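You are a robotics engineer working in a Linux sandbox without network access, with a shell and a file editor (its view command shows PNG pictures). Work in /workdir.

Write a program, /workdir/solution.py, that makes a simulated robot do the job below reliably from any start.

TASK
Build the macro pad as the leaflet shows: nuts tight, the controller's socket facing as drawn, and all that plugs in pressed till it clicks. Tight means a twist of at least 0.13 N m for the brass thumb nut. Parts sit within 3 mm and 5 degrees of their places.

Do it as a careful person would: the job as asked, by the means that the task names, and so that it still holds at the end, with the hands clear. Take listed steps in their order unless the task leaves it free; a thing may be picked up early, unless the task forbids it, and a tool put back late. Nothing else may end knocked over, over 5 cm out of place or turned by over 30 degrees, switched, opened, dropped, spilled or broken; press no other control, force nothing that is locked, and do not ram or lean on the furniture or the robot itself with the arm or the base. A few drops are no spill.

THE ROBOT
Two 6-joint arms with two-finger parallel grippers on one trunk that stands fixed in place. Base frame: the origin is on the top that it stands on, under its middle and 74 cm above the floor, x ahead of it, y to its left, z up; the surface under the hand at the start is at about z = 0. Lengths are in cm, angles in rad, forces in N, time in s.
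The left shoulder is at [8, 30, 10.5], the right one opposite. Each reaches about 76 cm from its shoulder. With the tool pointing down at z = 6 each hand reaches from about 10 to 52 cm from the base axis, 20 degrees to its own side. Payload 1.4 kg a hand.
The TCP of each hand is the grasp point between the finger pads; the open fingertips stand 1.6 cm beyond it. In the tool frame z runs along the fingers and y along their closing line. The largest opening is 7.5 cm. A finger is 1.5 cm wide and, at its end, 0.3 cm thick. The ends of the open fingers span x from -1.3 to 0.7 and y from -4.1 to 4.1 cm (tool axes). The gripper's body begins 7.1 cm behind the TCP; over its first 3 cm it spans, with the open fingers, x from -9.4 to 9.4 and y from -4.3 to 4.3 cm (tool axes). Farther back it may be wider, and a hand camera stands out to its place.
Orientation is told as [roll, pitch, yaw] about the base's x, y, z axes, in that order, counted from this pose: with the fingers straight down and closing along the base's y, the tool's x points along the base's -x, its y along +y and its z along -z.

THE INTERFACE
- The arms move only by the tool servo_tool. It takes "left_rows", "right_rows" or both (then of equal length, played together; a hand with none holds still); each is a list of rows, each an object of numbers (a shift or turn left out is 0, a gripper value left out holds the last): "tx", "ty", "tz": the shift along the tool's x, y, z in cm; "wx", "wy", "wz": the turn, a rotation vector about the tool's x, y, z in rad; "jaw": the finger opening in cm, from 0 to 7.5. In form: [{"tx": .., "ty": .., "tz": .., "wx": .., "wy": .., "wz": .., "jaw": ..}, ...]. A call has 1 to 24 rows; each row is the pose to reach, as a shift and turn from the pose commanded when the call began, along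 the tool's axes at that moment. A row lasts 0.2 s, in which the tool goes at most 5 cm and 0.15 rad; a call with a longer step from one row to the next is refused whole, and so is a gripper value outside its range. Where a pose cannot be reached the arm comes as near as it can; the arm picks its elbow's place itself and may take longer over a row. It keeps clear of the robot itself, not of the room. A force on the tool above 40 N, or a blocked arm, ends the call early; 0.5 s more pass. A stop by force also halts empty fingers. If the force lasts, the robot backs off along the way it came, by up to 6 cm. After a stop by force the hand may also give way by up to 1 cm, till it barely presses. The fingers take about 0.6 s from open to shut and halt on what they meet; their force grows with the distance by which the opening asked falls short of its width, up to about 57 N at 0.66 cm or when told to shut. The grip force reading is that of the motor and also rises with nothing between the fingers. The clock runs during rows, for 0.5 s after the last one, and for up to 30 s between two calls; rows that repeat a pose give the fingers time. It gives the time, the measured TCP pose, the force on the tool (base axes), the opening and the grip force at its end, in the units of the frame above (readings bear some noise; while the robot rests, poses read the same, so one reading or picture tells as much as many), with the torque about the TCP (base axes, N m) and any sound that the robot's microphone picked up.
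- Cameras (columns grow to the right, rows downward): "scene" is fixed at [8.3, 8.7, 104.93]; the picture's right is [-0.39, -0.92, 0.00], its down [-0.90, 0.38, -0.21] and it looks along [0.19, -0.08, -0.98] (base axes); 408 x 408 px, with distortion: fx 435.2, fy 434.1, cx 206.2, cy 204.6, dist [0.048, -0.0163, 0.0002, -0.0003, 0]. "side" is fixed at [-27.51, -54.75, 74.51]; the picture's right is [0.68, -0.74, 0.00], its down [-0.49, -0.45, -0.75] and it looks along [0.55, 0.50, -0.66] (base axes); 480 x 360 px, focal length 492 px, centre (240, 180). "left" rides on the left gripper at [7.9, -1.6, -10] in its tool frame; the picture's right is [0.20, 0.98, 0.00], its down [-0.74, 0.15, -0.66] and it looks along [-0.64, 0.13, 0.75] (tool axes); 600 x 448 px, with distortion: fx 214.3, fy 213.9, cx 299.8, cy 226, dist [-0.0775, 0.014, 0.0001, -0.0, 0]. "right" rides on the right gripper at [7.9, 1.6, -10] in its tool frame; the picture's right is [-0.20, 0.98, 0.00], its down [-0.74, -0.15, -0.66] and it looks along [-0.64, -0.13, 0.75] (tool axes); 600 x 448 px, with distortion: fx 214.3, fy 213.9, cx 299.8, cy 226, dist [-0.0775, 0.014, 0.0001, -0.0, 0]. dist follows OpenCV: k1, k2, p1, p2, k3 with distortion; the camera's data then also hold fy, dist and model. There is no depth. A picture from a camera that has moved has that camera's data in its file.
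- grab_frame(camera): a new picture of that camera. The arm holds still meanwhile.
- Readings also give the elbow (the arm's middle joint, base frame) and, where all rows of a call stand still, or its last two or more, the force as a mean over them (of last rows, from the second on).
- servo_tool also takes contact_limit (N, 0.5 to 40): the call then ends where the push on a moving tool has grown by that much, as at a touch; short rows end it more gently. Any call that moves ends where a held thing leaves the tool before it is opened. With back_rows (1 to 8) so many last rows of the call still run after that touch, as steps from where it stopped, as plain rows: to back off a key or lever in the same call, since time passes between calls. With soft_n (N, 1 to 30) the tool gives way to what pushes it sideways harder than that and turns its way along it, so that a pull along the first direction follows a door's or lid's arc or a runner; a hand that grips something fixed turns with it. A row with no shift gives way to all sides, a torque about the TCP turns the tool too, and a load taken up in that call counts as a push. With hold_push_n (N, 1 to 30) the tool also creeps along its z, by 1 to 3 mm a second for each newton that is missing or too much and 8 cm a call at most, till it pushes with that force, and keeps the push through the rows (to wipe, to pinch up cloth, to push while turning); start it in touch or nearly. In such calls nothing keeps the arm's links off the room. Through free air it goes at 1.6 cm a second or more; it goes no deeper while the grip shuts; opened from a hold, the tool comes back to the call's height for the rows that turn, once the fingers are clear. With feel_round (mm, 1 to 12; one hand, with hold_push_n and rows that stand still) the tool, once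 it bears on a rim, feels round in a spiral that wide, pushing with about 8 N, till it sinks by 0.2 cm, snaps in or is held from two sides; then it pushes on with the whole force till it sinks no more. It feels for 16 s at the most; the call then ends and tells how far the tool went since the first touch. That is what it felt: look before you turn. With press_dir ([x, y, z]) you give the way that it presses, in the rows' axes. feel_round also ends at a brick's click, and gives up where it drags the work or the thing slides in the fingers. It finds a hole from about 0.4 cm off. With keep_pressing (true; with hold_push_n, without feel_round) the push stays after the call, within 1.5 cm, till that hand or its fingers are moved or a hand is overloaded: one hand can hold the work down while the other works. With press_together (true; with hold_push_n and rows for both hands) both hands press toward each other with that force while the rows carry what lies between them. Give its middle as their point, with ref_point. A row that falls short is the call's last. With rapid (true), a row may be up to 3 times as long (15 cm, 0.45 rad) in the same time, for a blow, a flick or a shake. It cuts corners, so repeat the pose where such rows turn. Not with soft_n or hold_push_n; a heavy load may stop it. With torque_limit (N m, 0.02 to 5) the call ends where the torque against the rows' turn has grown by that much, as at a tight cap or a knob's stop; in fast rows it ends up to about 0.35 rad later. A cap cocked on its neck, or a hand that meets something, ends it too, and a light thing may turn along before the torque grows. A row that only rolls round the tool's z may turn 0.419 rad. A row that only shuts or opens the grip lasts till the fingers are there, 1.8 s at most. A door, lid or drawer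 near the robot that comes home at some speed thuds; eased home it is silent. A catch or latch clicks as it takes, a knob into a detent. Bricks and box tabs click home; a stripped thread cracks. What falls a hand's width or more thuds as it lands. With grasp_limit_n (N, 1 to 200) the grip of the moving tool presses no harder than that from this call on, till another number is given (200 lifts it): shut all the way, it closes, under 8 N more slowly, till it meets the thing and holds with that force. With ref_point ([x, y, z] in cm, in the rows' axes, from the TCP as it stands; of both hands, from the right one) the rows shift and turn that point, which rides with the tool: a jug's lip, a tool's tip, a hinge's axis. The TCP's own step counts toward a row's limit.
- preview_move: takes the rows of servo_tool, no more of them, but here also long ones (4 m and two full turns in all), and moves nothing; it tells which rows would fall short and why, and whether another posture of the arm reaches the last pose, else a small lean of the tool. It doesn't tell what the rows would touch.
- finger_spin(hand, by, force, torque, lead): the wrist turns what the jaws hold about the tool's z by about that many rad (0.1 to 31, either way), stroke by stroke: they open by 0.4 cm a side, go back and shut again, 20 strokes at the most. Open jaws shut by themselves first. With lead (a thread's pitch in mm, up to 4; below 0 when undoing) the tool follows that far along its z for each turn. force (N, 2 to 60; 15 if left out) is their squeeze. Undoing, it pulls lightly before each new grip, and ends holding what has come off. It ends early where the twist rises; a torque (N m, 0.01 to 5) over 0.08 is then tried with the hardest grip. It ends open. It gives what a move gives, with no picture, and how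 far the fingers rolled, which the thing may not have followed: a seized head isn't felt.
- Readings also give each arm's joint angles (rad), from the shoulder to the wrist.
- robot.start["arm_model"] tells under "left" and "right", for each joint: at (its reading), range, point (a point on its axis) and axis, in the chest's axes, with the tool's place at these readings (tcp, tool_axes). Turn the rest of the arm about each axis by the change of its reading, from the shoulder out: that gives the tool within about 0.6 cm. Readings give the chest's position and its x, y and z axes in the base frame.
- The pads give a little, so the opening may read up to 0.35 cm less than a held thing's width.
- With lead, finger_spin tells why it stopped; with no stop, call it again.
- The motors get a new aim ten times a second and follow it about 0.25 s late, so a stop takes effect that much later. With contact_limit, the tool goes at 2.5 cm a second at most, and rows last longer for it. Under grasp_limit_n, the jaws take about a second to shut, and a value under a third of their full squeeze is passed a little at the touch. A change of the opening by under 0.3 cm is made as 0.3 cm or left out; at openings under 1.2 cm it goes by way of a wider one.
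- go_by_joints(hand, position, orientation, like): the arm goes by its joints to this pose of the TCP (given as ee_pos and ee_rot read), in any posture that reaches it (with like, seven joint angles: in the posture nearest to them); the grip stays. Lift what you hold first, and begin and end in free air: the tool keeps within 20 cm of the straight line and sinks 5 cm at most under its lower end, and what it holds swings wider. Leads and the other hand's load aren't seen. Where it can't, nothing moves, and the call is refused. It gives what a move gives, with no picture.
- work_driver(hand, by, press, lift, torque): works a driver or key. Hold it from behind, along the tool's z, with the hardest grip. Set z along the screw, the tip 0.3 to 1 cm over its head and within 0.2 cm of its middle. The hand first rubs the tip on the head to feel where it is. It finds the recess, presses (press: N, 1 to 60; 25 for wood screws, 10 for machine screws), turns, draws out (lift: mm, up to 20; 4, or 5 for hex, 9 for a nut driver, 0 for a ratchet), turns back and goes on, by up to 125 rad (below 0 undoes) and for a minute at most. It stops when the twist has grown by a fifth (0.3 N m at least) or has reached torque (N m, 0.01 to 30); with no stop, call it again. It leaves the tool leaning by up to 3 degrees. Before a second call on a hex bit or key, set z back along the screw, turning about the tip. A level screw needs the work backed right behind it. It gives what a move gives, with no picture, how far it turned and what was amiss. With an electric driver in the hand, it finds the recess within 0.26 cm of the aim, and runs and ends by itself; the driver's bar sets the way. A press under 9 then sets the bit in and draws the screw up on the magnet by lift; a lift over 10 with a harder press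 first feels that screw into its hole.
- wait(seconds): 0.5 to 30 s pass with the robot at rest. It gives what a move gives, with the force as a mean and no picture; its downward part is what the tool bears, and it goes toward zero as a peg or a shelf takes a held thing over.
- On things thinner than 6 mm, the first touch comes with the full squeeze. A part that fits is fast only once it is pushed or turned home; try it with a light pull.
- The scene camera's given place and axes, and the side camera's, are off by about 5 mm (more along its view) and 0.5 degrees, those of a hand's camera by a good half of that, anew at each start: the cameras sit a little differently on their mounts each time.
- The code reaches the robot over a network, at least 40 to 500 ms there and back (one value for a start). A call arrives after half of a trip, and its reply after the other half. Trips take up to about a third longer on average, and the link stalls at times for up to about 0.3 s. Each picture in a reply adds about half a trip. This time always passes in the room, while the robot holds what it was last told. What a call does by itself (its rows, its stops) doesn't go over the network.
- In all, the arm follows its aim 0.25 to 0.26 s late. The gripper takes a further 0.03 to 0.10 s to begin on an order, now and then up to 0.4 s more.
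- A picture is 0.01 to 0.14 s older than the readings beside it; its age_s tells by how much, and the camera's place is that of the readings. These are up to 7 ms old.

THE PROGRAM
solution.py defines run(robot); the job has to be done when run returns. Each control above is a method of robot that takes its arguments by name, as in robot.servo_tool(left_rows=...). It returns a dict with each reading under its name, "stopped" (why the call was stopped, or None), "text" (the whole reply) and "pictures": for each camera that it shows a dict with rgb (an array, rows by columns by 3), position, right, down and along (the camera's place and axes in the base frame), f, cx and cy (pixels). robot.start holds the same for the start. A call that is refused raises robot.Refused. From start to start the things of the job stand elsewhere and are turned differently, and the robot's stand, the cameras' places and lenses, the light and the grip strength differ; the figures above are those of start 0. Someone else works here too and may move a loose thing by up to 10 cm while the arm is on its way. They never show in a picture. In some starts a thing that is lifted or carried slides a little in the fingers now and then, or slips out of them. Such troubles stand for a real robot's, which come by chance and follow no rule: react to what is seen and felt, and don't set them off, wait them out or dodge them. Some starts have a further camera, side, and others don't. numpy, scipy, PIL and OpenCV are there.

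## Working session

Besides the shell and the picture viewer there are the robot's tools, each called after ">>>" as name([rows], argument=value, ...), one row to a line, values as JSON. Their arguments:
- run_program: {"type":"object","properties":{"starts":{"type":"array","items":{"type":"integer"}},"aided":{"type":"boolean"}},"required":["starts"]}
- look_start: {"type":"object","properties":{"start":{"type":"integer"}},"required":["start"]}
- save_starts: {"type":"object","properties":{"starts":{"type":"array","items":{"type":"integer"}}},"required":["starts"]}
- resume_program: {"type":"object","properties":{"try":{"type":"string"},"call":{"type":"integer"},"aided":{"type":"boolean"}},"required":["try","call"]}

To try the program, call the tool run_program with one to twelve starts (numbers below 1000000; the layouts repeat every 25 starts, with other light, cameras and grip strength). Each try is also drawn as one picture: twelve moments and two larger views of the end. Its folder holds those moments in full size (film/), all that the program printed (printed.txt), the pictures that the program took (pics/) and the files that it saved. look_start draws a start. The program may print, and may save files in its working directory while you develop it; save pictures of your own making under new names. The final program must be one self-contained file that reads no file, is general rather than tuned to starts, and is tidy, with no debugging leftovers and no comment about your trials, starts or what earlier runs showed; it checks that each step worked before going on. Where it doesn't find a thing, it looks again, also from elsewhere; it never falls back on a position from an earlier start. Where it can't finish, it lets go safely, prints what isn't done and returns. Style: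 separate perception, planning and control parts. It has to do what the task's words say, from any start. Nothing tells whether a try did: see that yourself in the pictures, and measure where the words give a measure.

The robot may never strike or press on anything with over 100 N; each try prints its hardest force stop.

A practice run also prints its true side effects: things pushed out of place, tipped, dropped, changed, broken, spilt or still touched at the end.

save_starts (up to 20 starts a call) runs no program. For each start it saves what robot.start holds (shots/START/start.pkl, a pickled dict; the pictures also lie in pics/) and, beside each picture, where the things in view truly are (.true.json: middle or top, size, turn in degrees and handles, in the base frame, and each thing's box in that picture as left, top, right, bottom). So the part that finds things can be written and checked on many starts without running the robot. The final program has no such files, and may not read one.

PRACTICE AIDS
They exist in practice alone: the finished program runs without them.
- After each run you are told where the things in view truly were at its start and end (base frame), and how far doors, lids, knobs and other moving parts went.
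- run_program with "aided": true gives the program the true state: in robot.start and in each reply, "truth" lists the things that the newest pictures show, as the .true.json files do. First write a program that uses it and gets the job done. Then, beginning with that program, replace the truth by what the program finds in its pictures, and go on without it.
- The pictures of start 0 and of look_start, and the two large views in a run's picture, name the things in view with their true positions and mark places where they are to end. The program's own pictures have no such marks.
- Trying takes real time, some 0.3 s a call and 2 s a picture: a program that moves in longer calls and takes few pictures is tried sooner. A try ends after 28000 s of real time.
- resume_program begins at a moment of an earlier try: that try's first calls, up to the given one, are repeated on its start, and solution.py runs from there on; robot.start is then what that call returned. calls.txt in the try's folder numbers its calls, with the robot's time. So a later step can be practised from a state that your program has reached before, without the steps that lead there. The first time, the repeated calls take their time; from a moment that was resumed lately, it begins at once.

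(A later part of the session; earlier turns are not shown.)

```bash
cd /workdir; cat src/65_handler.py src/70_job.py
```

```text
# ================================================================ control: finding, taking and carrying

HOVER = 6.5      # the grasp point's height for a close look at a small part


class Handler:
    """Finds things, takes them and puts them down."""

    def __init__(self, robot):
        self.right, self.left = self.arms = Arm(robot, "right"), Arm(robot, "left")
        self.right.other, self.left.other = self.left, self.right
        self.scene = Scene([arm.body for arm in self.arms])
        self.room = Room(self.scene)
        self.planner = Planner(self.room, [arm.body for arm in self.arms])
        self.first_views = [arm.view_of(robot.start["pictures"][arm.side]) for arm in self.arms]
        self.tours = itertools.count()

    def arm_with(self, body):
        return next(arm for arm in self.arms if arm.body is body)

    def travel(self, arm, goal, jaw=None):
        way = route(self.room, arm.body, arm.hand, goal, max(arm.opening, jaw or 0), arm.load, arm.other.balls())
        if way is None:
            raise Trouble("there is no clear way")
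        arm.follow(way, jaw)

    def park(self, arm):
        hand = self.room.parking(arm.body)
        if arm.miss(hand) > 4:
            self.travel(arm, hand, WIDE_OPEN)

    def look(self, arm):
        """A new view, from which the scene and the pose of what the hand holds are brought up to date."""
        view = arm.look()
        if arm.thing:
            seen = in_hand(view, arm.thing, view.hand @ arm.held)
            view.shows_load = seen is not None
            if view.shows_load:
                arm.held = inverse(view.hand) @ seen
            view.mask_solid(carry(view.hand @ arm.held, arm.thing.corners))
        self.scene.add(view)
        return view

    def tour(self, look, near=None, views=()):
        """Views of the kit's part of the table, or of what is near a place, taken with both hands in turn."""
        survey, views = Survey(self.room, self.first_views[0].lens, next(self.tours), near), list(views)
        for view in views:
            survey.add(view)
        for arm, most in ((self.left, 5), (self.right, 11)):
            if survey.concerns(arm.body):
                if arm is self.right or not views:
                    self.park(arm.other)
                for _ in range(most):
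                    way = survey.next_way(arm.body, arm.hand, arm.other.balls())
                    if way is None:
                        break
                    arm.follow(way, WIDE_OPEN)
                    views.append(look(arm))
                    survey.add(views[-1])
        return views

    def survey(self):
        """The first look round, which also calibrates the arms."""
        def look(arm):
            views.append(arm.look())
            self.scene.table_end = table_end(views) + doubt
            return views[-1]

        views, doubt = list(self.first_views), 2.5
        self.scene.table_end = table_end(views) + doubt
        self.scene.calibrate(self.tour(look, views=views))

    def locate(self, thing):
        """A thing's pose; if that is not known, the thing is sought, first near where it was."""
        scene, near = self.scene, self.scene.last_seen.get(thing)
        if scene.whereabouts(thing) is None and near is not None:
            scene.search(thing, scene.views[-1:], near)
            if scene.whereabouts(thing) is None:
                scene.search(thing, self.tour(self.look, near), near)
        if scene.whereabouts(thing) is None:
            scene.search(thing, self.tour(self.look), None)
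        if scene.whereabouts(thing) is None:
            raise Trouble(f"the {thing.name} is not to be seen")
        return scene.whereabouts(thing)

    def take(self, thing, frame, move):
        """Takes a thing as a move says; gives the arm, or None if the thing is not as the move supposed."""
        arm, grasp = self.arm_with(move.body), move.grasp
        self.park(arm.other)
        self.travel(arm, raised(arm.body, frame @ grasp.hand, CRUISE if thing in LAYERS else HOVER), grasp.opening)
        frame = self.scene.confirm(thing, frame, self.look(arm))
        if frame is None:
            return None
        hand, above, near = (frame @ shifted(z=height) @ grasp.hand for height in (0, 2.6, 1.4))
        self.planner.tried.append(hand)
        arm.grasp = grasp
        arm.follow([above, near], stride=2.0)
        arm.settle(near, 0.1)
        if arm.miss(near) > 0.5:
            raise Trouble(f"the hand does not get to the {thing.name}")
        arm.follow([hand], stride=0.7)
        if arm.hand[2, 3] > hand[2, 3] + 0.6:
            raise Trouble(f"something beside the {thing.name} is in the fingers' way")
        arm.settle(hand, 0.09, tries=2)
        if grasp.touching:
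            arm.press(2)
        arm.set_jaw(0, grasp_limit_n=grasp.force)
        if not arm.grips():
            raise Trouble(f"the fingers have missed the {thing.name}")
        arm.thing, arm.held = thing, inverse(grasp.hand)
        arm.held[[0, 2], 3] = (inverse(arm.hand) @ frame)[[0, 2], 3]
        self.scene.lose(thing, frame)
        arm.follow([shifted(z=height) @ arm.hand for height in (0.6, 1.6, 3.4)], stride=1.0)
        self.look(arm)
        return arm

    def let_go(self, arm):
        """Opens the fingers and draws the hand straight up."""
        grasp, arm.thing = arm.grasp, None
        arm.set_jaw(max(grasp.opening, arm.opening), grasp_limit_n=HARDEST)
        arm.grasp, clear = None, shifted(z=2.5) @ arm.hand
        arm.follow([clear, raised(arm.body, clear, HOVER)], stride=2.0)

    def put_down(self, arm, place):
        thing, hand = arm.thing, place @ inverse(arm.held)
        self.travel(arm, shifted(z=3.5) @ hand)
        arm.settle(shifted(z=1.6) @ hand, 0.3, 9.0)
        arm.follow([shifted(z=0.3) @ hand], stride=0.7)
        arm.press(2)
        self.scene.expect(thing, levelled(arm.hand @ arm.held, thing.rest))
        self.let_go(arm)

    def put_aside(self, thing, frame, move):
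        if move is None:
            raise Trouble(f"there is no way to move the {thing.name}")
        arm = self.take(thing, frame, move)
        if arm:
            self.put_down(arm, move.target)

    def uncover(self, thing):
        """A thing's pose, once no loose plate lies on it."""
        for _ in range(4):
            frame, cover = self.locate(thing), self.scene.lying_on(thing) if thing in LAYERS else None
            if cover is None:
                return frame
            frame = self.uncover(cover)
            self.put_aside(cover, frame, self.planner.clearing(cover, frame))
        raise Trouble(f"the {thing.name} is covered")

    def fetch(self, thing, landings):
        """Takes a thing so that it can go to one of its landings, by way of the table if need be; gives arm and landing."""
        for _ in range(6):
            frame = self.uncover(thing)
            move, final = self.planner.next_move(thing, frame, landings)
            arm = self.take(thing, frame, move) if final else self.put_aside(thing, frame, move)
            if arm:
                return arm, move.target
        raise Trouble(f"the {thing.name} could not be taken")

    def recover(self):
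        """Leaves both hands empty and clear of the table, whatever they were doing."""
        for arm in self.arms:
            if arm.thing and arm.grips():
                frame = arm.hand @ arm.held
                move = self.planner.onto_table(arm.thing, frame, [Move(0, arm.body, arm.grasp, None)], lambda place: True)
                self.put_down(arm, move.target if move else self.scene.last_seen[arm.thing])
            elif arm.grasp:
                if arm.thing:
                    self.scene.last_seen[arm.thing] = arm.hand @ arm.held
                self.let_go(arm)
                self.look(arm)


# ================================================================ control: the job

TOUCH = 4.0                          # N with which a part is set on its seat
SINK = 0.5                           # how far below a seat's rim the hand aims, to rest on it as lightly
PLUG_FORCES = (14.0, 22.0, 30.0)
SPIN_JAW, NUT_TIPS = 1.4, 2.6        # the fingers' opening for running a nut down, and their ends' height meanwhile
SNUG, TIGHT = 0.08, 0.21             # N m
ATTEMPTS = 5


class Fitter:
    """Feels a small part that an arm holds into its seat."""

    def __init__(self, handler, arm, seat, target):
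        self.handler, self.arm, self.seat, self.target = handler, arm, seat, target
        self.pad, self.clicks = handler.scene.pad, arm.clicks

    def offset(self):
        """Where the part is from its seat, in the pad's axes."""
        return carry(inverse(self.pad), (self.arm.hand @ self.arm.held)[:3, 3]) - self.seat.place

    def hand_at(self, across, height):
        return self.pad @ shifted(*across, height) @ self.target @ inverse(self.arm.held)

    def clicked(self):
        return self.arm.clicks > self.clicks

    def sunk(self):
        return self.clicked() or self.offset()[2] < self.seat.rim - min(0.6 * self.seat.drop, 0.28)

    def touch_rim(self, across):
        """Sets the part down a little beside its seat, where its height is known, and so finds how it lies in the hand."""
        arm, seat = self.arm, self.seat
        clear = PAD_TOP + 0.7 - seat.place[2]
        self.handler.travel(arm, self.hand_at(across, clear))
        self.pad = see_pad(self.handler.scene, self.handler.look(arm))
        arm.settle(self.hand_at(across, clear - 0.5), 0.1)
        arm.follow([self.hand_at(across, seat.rim + 0.3)], stride=0.7)
        arm.press(TOUCH)
        view = self.handler.look(arm)
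        self.pad = see_pad(self.handler.scene, view)
        error = self.offset()[2] - seat.rim
        if not (seat.drop > 0.5 and error < -0.35):
            ray = arm.held[:3, 3] - arm.body.camera_in_hand()[:3, 3]
            arm.held = shifted(*ray * error / ray[2]) @ arm.held

    def seek(self, search, hops):
        """Hops about the seat till the part sinks into it; False if it does not."""
        arm, lift = self.arm, 0.4 + min(self.seat.drop, 0.6)
        aim, lags = np.zeros(2), []      # how far the hand's aim has been shifted, and how the part stood from that
        for _ in range(hops):
            if self.sunk():
                break
            search.missed(self.offset()[:2])
            lags.append(self.offset()[:2] - aim)
            shift = search.best() - np.mean(lags[1:][-3:] or lags, 0) - aim
            aim, across = aim + shift, self.pad[:2, :2] @ shift
            arm.nudge([(0, 0, SINK + lift)] + [(*across, z) for z in (SINK + lift, SINK + lift - 0.1, SINK, SINK / 2, 0, 0)])
            if self.seat.part is KNOB and not self.sunk():
                arm.nudge(list(disc(0.45, 0)[::3]) + [(0, 0, 0)])
        return self.sunk()

    def press_home(self):
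        """Presses till the part clicks; False if it does not."""
        for force in PLUG_FORCES:
            if not self.clicked():
                self.arm.press(force)
        self.arm.press(1)
        return self.clicked()


def see_pad(scene, view):
    pad = scene.pad_in(view)
    if pad is None:
        raise Trouble("the pad is not where it was")
    return pad


class Builder:
    """The leaflet's steps."""

    def __init__(self, robot):
        self.handler = Handler(robot)
        self.scene, self.planner = self.handler.scene, self.handler.planner
        self.finds = collections.defaultdict(list)      # layer: how far from their places its seats were found

    def steps(self):
        steps = [("look round", self.handler.survey, ()), ("set up the base", self.set_up_base, ())]
        steps += [(f"lay the {plate.name}", self.lay, (plate,)) for plate in LAYERS[1:]]
        steps.append(("look for the small parts", self.take_stock, ()))
        for which, seat in zip(("first", "second"), NUT_SEATS):
            steps += [(f"start the {which} nut", self.start_nut, (seat,)), (f"tighten the {which} nut", self.tighten, (seat,))]
        return steps + [(f"plug in the {seat.part.name}", self.plug, (seat,)) for seat in PLUG_SEATS]

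    def pad(self):
        self.handler.locate(self.scene.top)
        return self.scene.pad

    def set_up_base(self):
        """Leaves the base where it stands if the hands can work there, and moves it if not."""
        for _ in range(4):
            base = self.handler.uncover(BASE)
            move = self.planner.resiting(base)
            if move is None:
                return self.scene.note_top(BASE, base, self.planner.pad_on(base))
            self.handler.put_aside(BASE, base, move)
            self.handler.look(self.handler.arm_with(move.body))
        raise Trouble("there is no place for the base")

    def take_stock(self):
        self.scene.take_stock(self.handler.tour(self.handler.look))

    def look_past(self, arm, target):
        """The pad's frame, seen from beside it, since the plate in the hand would hide it."""
        hand, across = self.scene.pad @ target @ inverse(arm.held), self.scene.pad[:3, 1]
        away = np.sign(across @ (hand[:3, 3] - (hand @ arm.body.camera_in_hand())[:3, 3]))
        spots = [raised(arm.body, shifted(*across * away * shift) @ hand, 7.5) for shift in (6, -7.5, 4, -5, 0)]
        self.handler.travel(arm, max(spots, key=lambda spot: min(
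            self.handler.room.clearance(arm.body, spot, arm.opening, arm.load, arm.other.balls()), 1.0) + min(spot[2, 3], 7.0)))
        return see_pad(self.scene, self.handler.look(arm))

    def thread(self, arm, target, across):
        """Lowers the plate in the hand over the posts; gives the pad's frame, or None if the plate stays on top of them."""
        plate, pad = arm.thing, self.look_past(arm, target)
        hand, entry = pad @ shifted(*across) @ target @ inverse(arm.held), POST_TOP - LAYER_TOP[plate] + plate.thickness
        arm.follow([raised(arm.body, hand, 7.5), shifted(z=entry + 1.0) @ hand], stride=2.0)
        arm.settle(shifted(z=entry + 0.6) @ hand, 0.12, 9.0)
        arm.follow([shifted(z=entry - 0.9) @ hand], stride=0.5)
        view = self.handler.look(arm)
        holes = carry(view.hand @ arm.held, [(u, 0, -plate.thickness) for u in (-POST_U, POST_U)])
        return pad if view.shows_load and holes[:, 2].max() < POST_TOP - 0.35 else None

    def lay(self, plate):
        arm, target = self.handler.fetch(plate, self.planner.stack_landings(plate, self.pad()))
        for across in ((0, 0), (0, 0), (0.12, 0), (-0.12, 0), (0, 0.12), (0, -0.12)):
            pad = self.thread(arm, target, across)
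            if pad is not None:
                break
        else:
            raise Trouble(f"the {plate.name} does not go over the posts")
        tips = carry(arm.hand, fingertips(arm.opening))[:, 2].min()
        room = min(tips - LAYER_TOP[self.scene.top], (arm.hand @ arm.held)[2, 3] - LAYER_TOP[plate]) - 0.1
        if room > 0.15:
            arm.follow([shifted(z=-room) @ arm.hand], stride=0.5)
        self.scene.last_seen[plate] = pad @ target
        self.handler.let_go(arm)
        if not self.scene.note_laid(plate, pad @ target, pad, self.handler.look(arm)):
            raise Trouble(f"the {plate.name} does not lie flat on the stack")

    def insert(self, seat, finish):
        """Brings a part into the mouth of its seat, and has the work finished from there."""
        arm, target = self.handler.fetch(seat.part, self.planner.seat_landings(seat, self.pad()))
        fitter, finds = Fitter(self.handler, arm, seat, target), self.finds[seat.layer]
        middle = np.sum(finds + [(0, 0)], 0) / (len(finds) + 1)
        for side in (1, -1, 1):
            fitter.touch_rim(middle + [0, 0.35 * side])
            if fitter.seek(SeatSearch(middle), 14):
                found = fitter.offset()[:2]
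                if finish(fitter):
                    finds.append(found)
                    return self.handler.let_go(arm)
        raise Trouble(f"the {seat.part.name} does not go into its seat")

    def plug(self, seat):
        self.insert(seat, Fitter.press_home)

    def start_nut(self, seat):
        def screw_on(fitter):
            arm = fitter.arm
            low, _ = self.planner.stroke(arm.body, seat, fitter.pad)
            arm.press(TOUCH)
            arm.twirl(arm.hand[:3, 3], low, None, 0.14, hold_push_n=TOUCH)
            return True

        self.insert(seat, screw_on)

    def reach_nut(self, arm, seat, yaw):
        """Sets the open fingers round a nut on its post; gives the grasp point's place."""
        tips = [seat.place[0], 0, NUT_TIPS + FINGERTIP]
        self.handler.travel(arm, tool_pose(carry(self.scene.pad, tips) + 2.2 * UP, yaw), NUT_OPENING)
        place = carry(see_pad(self.scene, self.handler.look(arm)), tips)
        arm.settle(tool_pose(place + 1.7 * UP, yaw), 0.15)
        arm.follow([tool_pose(place, yaw)], stride=0.7)
        return place

    def tighten(self, seat):
        """Runs a nut down in quick strokes, then pulls it tight in slow ones with the hardest grip."""
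        pad = self.pad()
        arm = min(self.handler.arms, key=lambda arm: min(self.planner.approaches(arm.body, seat, pad), default=(math.inf,))[0]
                  + 0.02 * distance(arm.hand, pad))
        low, high = self.planner.stroke(arm.body, seat, pad)
        self.handler.park(arm.other)
        snug, pulls = False, 0
        for stroke in range(int(75 / (high - low))):
            if stroke % 6 == 0:
                place = self.reach_nut(arm, seat, high)
            arm.settle(tool_pose(place, high), tries=2)
            if snug:
                arm.set_jaw(0)
                snug = arm.twirl(arm.hand[:3, 3], high - 1.1, None, 0.05, torque_limit=TIGHT)
                pulls = pulls + 1 if snug else 0
            else:
                snug = arm.twirl(place, low, SPIN_JAW, 0.36, rapid=True, torque_limit=SNUG)
            arm.set_jaw(NUT_OPENING)
            if pulls == 2:
                return arm.follow([shifted(z=2.5) @ arm.hand])
            arm.twirl(place, high, None, 0.36, rapid=True)
        raise Trouble("the nut does not get tight")

    def attempt(self, step, arguments):
        """Does a step, clearing up and trying again after a trouble; gives the last trouble if it never works."""
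        trouble = None
        for _ in range(ATTEMPTS):
            try:
                self.handler.recover()
                step(*arguments)
                return None
            except Trouble as latest:
                trouble = latest
        return trouble

    def withdraw(self):
        for arm in self.handler.arms:
            self.handler.park(arm)


def run(robot):
    builder = Builder(robot)
    steps = builder.steps()
    for index, (name, step, arguments) in enumerate(steps):
        trouble = builder.attempt(step, arguments)
        if trouble:
            print(f"Could not {name}: {trouble}.")
            print("Not done:", "; ".join(name for name, _, _ in steps[index:]))
            break
    else:
        print("The macro pad is built.")
    trouble = builder.attempt(builder.withdraw, ())
    if trouble:
        print(f"Could not withdraw the hands: {trouble}.")
```

```bash
cd /workdir; cat devtail.py
```

```text
# ------------------------------------------------ development wrappers (not part of the final program)
import pickle, time, traceback, os, json, gzip, copy
np.set_printoptions(suppress=True, linewidth=200, precision=2, floatmode='maxprec')
OPT = dict(limit=1e9, stop_on_trouble=False, last_step=None, resume=None)
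#OPTIONS
class D: t0 = time.time(); t = 0; calls = 0; truth = []; reply = {}; log = open('log.txt', 'w', buffering=1); step = 0; B = None; recs = open('recs.pkl', 'wb')
class Enough(BaseException): pass
def P(*a): print(f"{D.t:6.1f} c{D.calls}", *a, file=D.log)
def deg(t): return t * [1, 1, 1, 57.3, 57.3, 57.3]
def show(f): return f"{f[:3,3]} y{np.degrees(yaw_of(f)):.0f} t{np.degrees(tilt_of(f)):.1f}"
TN = {'base': 'macro pad base', 'circuit board': 'green circuit board', 'spacer': 'white spacer', 'switch plate': 'macro pad switch plate', 'top frame': 'orange top frame', 'controller': 'blue controller board'}
def true_of(thing, near):
    n = TN.get(thing.name, thing.name.replace(' switch', ' key switch'))
    c = [t for t in D.truth if n in t['name']]
    if not c: return 'true ?'
    t = min(c, key=lambda t: norm(np.array(t['centre']) - near[:3, 3]))
    mid = (thing.corners[:, 2].min() * (thing in LAYERS) + max(thing.top, 1.5 * ('switch' in thing.name and thing not in LAYERS), 1.2 * (thing is CONTROLLER))) / 2
    d = np.array(t['centre']) - carry(near, [0, 0, mid])
    return f"true-bel {d} dy{wrapped(t['yaw'] - np.degrees(yaw_of(near)), 360 / (thing.turns or 3600)):.0f} tilt{t['tilt']}"
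NAMED = {t.name: t for t in LAYERS + PARTS}
class Pk(pickle.Pickler):
    def persistent_id(self, o):
        if isinstance(o, (Plate, Part)): return o.name
        if isinstance(o, Spy): return 'robot'
    def reducer_override(self, o):
        if isinstance(o, View):
            d = {k: v for k, v in vars(o).items() if k not in ('rgb', 'tones', 'clearance')}
            if 'raw' in d and all(o is not v for v in D.B.scene.views[-1:]): d['bare'] = o.bare; d.pop('raw'); d.pop('free')
            return View.__new__, (View,), d
        return NotImplemented
def checkpoint(name):
    with gzip.open(name + '.pkl.gz', 'wb', 1) as f: Pk(f).dump(D.B)
def load_checkpoint(path, robot):
    class U(pickle.Unpickler):
        def persistent_load(self, k): return robot if k == 'robot' else NAMED[k]
        def find_class(self, m, n): return globals()[n] if n.split('.')[0] in globals() and isinstance(globals().get(n), type) else super().find_class(m, n)
    return U(gzip.open(path)).load()
class Spy:
    def __init__(s, r): s.r, s.start, s.Refused = r, r.start, r.Refused
    def __getattr__(s, name):
        def call(**k):
            if time.time() - D.t0 > OPT['limit'] or os.path.exists('/workdir/tmp/stop'): raise Enough()
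            r = getattr(s.r, name)(**k); D.calls += 1; D.t = r.get('t', D.t); D.truth = r.get('truth') or D.truth
            if name != 'grab_frame':
                D.reply = r; x = [l for l in r['text'].split('\n') if l and not l.startswith(('left', 'right', 'chest', 't:', 'stops so far'))]
                if x: P('   !', x)
            return r
        return call
def wrap(owner, name):
    def deco(f):
        old = owner[name] if isinstance(owner, dict) else getattr(owner, name)
        new = lambda *a, **k: f(old, *a, **k)
        owner.__setitem__(name, new) if isinstance(owner, dict) else setattr(owner, name, new)
    return deco
G = globals()
def feel(arm): return f"w{arm.opening} gf{D.reply.get(arm.side+'_finger_force')} F{D.reply.get(arm.side+'_contact_force')}"
@wrap(Trouble, '__init__')
def _(old, self, *a):
    old(self, *a); P('TROUBLE', *a, [f.name for f in traceback.extract_stack() if f.name not in ('_', '<lambda>', 'run')][-5:])
    for arm in D.B.handler.arms:
        if arm.thing: P('   held', show(arm.hand @ arm.held), true_of(arm.thing, arm.hand @ arm.held), feel(arm))
    if OPT['stop_on_trouble']: raise Enough()
@wrap(Arm, 'look')
def _(old, arm):
    v = old(arm); S = D.B.scene
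    pickle.dump(dict(call=D.calls, side=arm.side, reading=arm.reading, opening=arm.opening, errors=arm.body.errors.copy(), mount=arm.body.mount, balls=v.robot_balls, table=v.table,
                     thing=arm.thing and arm.thing.name, held=arm.held, top=S.top and S.top.name, pad=S.pad if S.top in S.marks else None, truth=D.truth, step=D.step,
                     where=[f.name for f in traceback.extract_stack() if f.name not in ('_', '<lambda>', 'look')][-1]), D.recs); D.recs.flush()
    return v
@wrap(Handler, 'tour')
def _(old, *a, **k):
    v = old(*a, **k); P('tour', len(v), 'views'); return v
@wrap(Scene, 'take_stock')
def _(old, S, views):
    old(S, views); P('table', S.table_end, round(S.kit_end), 'leaflet', S.leaflets[S.leaflets[:, 1] < S.kit_end, 0].min())
    P('plates', *[f"{p.name[:4]} {show(m.frame)} n{len(m.sightings)};" for p, m in S.marks.items()])
    P('finds', *[f"{f.part.name} {f.score:.2f} {f.frame[:2,3].round(0)};" for f in S.finds])
@wrap(Scene, 'search')
def _(old, S, thing, views, near):
    old(S, thing, views, near); f = S.whereabouts(thing); P('search', thing.name, len(views), 'views:', None if f is None else show(f) + ' ' + true_of(thing, f))
@wrap(Scene, 'confirm')
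def _(old, S, thing, frame, view):
    f = old(S, thing, frame, view)
    P('  confirm', 'NO ' + true_of(thing, frame) if f is None else f"{deg(twist_of(inverse(frame) @ f))} {true_of(thing, f)}", [round(x.score, 2) for x in S.finds if x.part is thing]); return f
@wrap(Handler, 'take')
def _(old, H, thing, frame, m):
    g = m.grasp; P('take', thing.name, show(frame), m.body.side, f"cost {m.cost:.1f} yaw {np.degrees(g.yaw):.0f} at {g.hand[:3,3]} pitch {np.degrees(math.acos(min(-g.hand[2,2],1))):.0f} fit={g.fitting} touch={g.touching}")
    arm = old(H, thing, frame, m)
    if arm: P('  taken', feel(arm), 'held', deg(twist_of(g.hand @ arm.held)), true_of(thing, arm.hand @ arm.held))
    return arm
@wrap(Handler, 'put_down')
def _(old, H, arm, place):
    t = arm.thing; P('put', t.name, show(place)); old(H, arm, place); f = H.scene.marks[t].frame if t in LAYERS else H.scene.finds[-1].frame; P('  put', show(f), true_of(t, f))
@wrap(Fit, '__init__')
def _(old, f, *a):
    old(f, *a); D.fit = f
@wrap(G, 'in_hand')
def _(old, view, thing, guess):
    r = old(view, thing, guess); f = D.fit; P('  in hand', 'ok' if r is not None else 'NO', f"{f.agreeing}/{f.shown}", deg(twist_of(view.hand) * 0 + np.r_[view.hand[:3, :3].T @ (f.frame - guess)[:3, 3], view.hand[:3, :3].T @ turn_vector(f.frame @ inverse(guess))]), true_of(thing, guess if r is None else r)); return r
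@wrap(Scene, 'pad_in')
def _(old, S, view):
    was = S.pad; r = old(S, view); f = D.fit; P('  pad', f"{f.agreeing}/{f.shown} good={f.good}", 'NO' if r is None else deg(twist_of(inverse(was) @ r))[[0, 1, 2, 5]]); return r
@wrap(Scene, 'note_laid')
def _(old, S, plate, frame, pad, view):
    r = old(S, plate, frame, pad, view); f = D.fit; P('  laid', r, f"{f.agreeing}/{f.shown}", deg(twist_of(inverse(frame) @ f.frame)), true_of(plate, frame)); return r
@wrap(Builder, 'thread')
def _(old, B, arm, target, across):
    r = old(B, arm, target, across); P('  thread', r is not None, across, deg(twist_of(inverse(B.scene.pad @ target) @ arm.hand @ arm.held)), feel(arm)); return r
@wrap(Fitter, 'touch_rim')
def _(old, F, across):
    h = F.arm.held; old(F, across); P('  rim', F.offset(), 'held moved', (F.arm.held - h)[:3, 3], feel(F.arm), true_of(F.seat.part, F.arm.hand @ F.arm.held), f"yaw {np.degrees(wrapped(hand_yaw(F.arm.hand) - yaw_of(F.pad))):.0f}")
@wrap(Fitter, 'seek')
def _(old, F, search, hops):
    D.hops = []; D.F = F; r = old(F, search, hops); D.F = None; P('  seek', r, len(D.hops), *D.hops); return r
@wrap(Arm, 'nudge')
def _(old, arm, s):
    old(arm, s)
    if getattr(D, 'F', None): D.hops.append(D.F.offset())
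@wrap(Fitter, 'press_home')
def _(old, F):
    r = old(F); P('  home', r, F.offset(), feel(F.arm), true_of(F.seat.part, F.arm.hand @ F.arm.held)); return r
@wrap(Arm, 'twirl')
def _(old, arm, place, yaw, jaw, step, **k):
    y = hand_yaw(arm.hand); r = old(arm, place, yaw, jaw, step, **k)
    if k != {'rapid': True}:
        n = sorted((t for t in D.truth if 'nut' in t['name']), key=lambda t: norm(np.array(t['centre']) - place))[:1]
        P('  twirl', r, k.get('torque_limit'), f"{wrapped(hand_yaw(arm.hand) - y):.2f}", arm.hand[:3, 3] - place, feel(arm), 'Tz', D.reply[arm.side + '_torque'][2], [(t['centre'][2], t['yaw']) for t in n])
    return r
def run(robot):
    spy = Spy(robot); first = 0
    try:
        if OPT['resume']:
            D.B = B = load_checkpoint(OPT['resume'], spy); first = int(OPT['resume'].split('step')[-1][:2]); r = spy.wait(seconds=.5)
            for arm in B.handler.arms: arm._note(r)
        else: D.B = B = Builder(spy)
        for D.step, (name, step, args) in list(enumerate(B.steps()))[first:]:
            P(f"===== {D.step} {name} (real {time.time() - D.t0:.0f} s, cpu {time.process_time():.0f})")
            if D.step: checkpoint(f'step{D.step:02}')
            if B.attempt(step, args): P('GAVE UP'); print('gave up', name); break
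            if D.step == OPT['last_step']: break
        else: P('DONE'); print('done')
        B.attempt(B.withdraw, ())
    except Enough: P('ENOUGH'); checkpoint('last')
    except Exception: P('EXCEPTION', traceback.format_exc()); print('exception'); checkpoint('last')
    P(f"end real {time.time() - D.t0:.0f} s")
def restore(robot, run, step):
    spy = Spy(robot); D.B = B = load_checkpoint(f'/workdir/runs/{run}/step{step:02}.pkl.gz' if step != 'last' else f'/workdir/runs/{run}/last.pkl.gz', spy); r = spy.wait(seconds=.5)
    for arm in B.handler.arms: arm._note(r)
    return B
```

```bash
cd /workdir; for d in runs/03[0-3]*; do echo "== $d"; grep -E "left the tool|slipped|slid" -B2 $d/log.txt | cut -c1-230; done | head -90
```

```text
== runs/030_start0
== runs/030_start12
== runs/030_start6
== runs/031_start0
== runs/031_start12
 116.1 c69   in hand ok 106/108 [-0.08  0.02 -0.01 -0.32 -0.06 -0.1 ] true-bel [-0.15  0.02 -0.11] dy-1 tilt1
 116.1 c69   taken w5.55 gf9.6 F[-1.0, -0.8, -0.1] held [-0.03  0.02 -0.01  0.32 -0.06  0.1 ] true-bel [-0.16  0.02 -0.11] dy-1 tilt1
 118.4 c70    ! ['stopped in row 7 (right hand): the held thing left the tool; the commanded pose is now the measured one']
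 118.4 c70 TROUBLE the circuit board has slipped ['thread', 'look_past', 'travel', 'follow', 'play']
== runs/031_start6
 156.5 c72   taken w1.08 gf54.5 F[-0.8, 0.3, -0.3] held [ 0.07  0.   -0.01  0.    0.    0.  ] true-bel [ 0.16 -0.12 -0.09] dy1 tilt0
 156.5 c72 put circuit board [ 16.   -30.     0.16] y90 t0.0
 159.7 c73    ! ['stopped in row 9 (right hand): the held thing left the tool; the commanded pose is now the measured one']
 159.7 c73 TROUBLE the circuit board has slipped ['put_aside', 'put_down', 'travel', 'follow', 'play']
== runs/032_start6
== runs/033_start1
== runs/033_start15
 119.2 c49   taken w5.59 gf52.9 F[-0.4, -1.0, -7.4] held [ 0.03 -0.   -0.12  0.09 -0.02  0.19] true-bel [ 0.04  0.08 -0.08] dy0 tilt0
 119.2 c49 put base [16.   -9.    0.89] y89 t0.0
 121.9 c50    ! ['stopped in row 5 (right hand): the held thing left the tool; the commanded pose is now the measured one']
 121.9 c50 TROUBLE the base has slipped ['put_aside', 'put_down', 'travel', 'follow', 'play']
== runs/033_start16
 127.6 c72   in hand ok 102/105 [ 0.18  0.   -0.02 -0.24 -0.12 -0.46] true-bel [ 0.01  0.08 -0.01] dy0 tilt22
 127.6 c72   taken w5.52 gf14.9 F[0.4, -1.8, -0.1] held [ 0.1  -0.    0.31 -0.24  0.12  0.46] true-bel [ 0.02  0.06 -0.01] dy0 tilt22
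 129.4 c73    ! ['stopped in row 4 (right hand): the held thing left the tool; the commanded pose is now the measured one']
 129.4 c73 TROUBLE the circuit board has slipped ['thread', 'look_past', 'travel', 'follow', 'play']
== runs/033_start17
== runs/033_start18
 324.1 c221   in hand ok 198/213 [ 0.16  0.03  0.01  0.23  0.   -0.07] true-bel [-0.02 -0.04 -0.05] dy0 tilt0
 324.1 c221   taken w5.54 gf9.5 F[-0.6, -1.4, -1.5] held [ 0.14 -0.03 -0.04  0.23 -0.    0.07] true-bel [-0.02 -0.04 -0.05] dy0 tilt0
 327.3 c222    ! ['stopped in row 4 (right hand): the held thing left the tool; the commanded pose is now the measured one']
 327.3 c222 TROUBLE the spacer has slipped ['thread', 'look_past', 'travel', 'follow', 'play']
--
 533.5 c379    held [ 27.01 -10.56   3.15] y-90 t3.4 true-bel [ 0.09 -0.04 -0.1 ] dy0 tilt3 w5.58 gf15.8 F[-1.3, -0.6, 1.2]
 533.5 c379 put switch plate [20.   5.   0.3] y180 t0.0
 535.8 c380    ! ['stopped in row 3 (right hand): the held thing left the tool; the commanded pose is now the measured one']
 535.8 c380 TROUBLE the switch plate has slipped ['recover', 'put_down', 'travel', 'follow', 'play']
== runs/033_start6grep: runs/032_start6/log.txt: No such file or directory
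```

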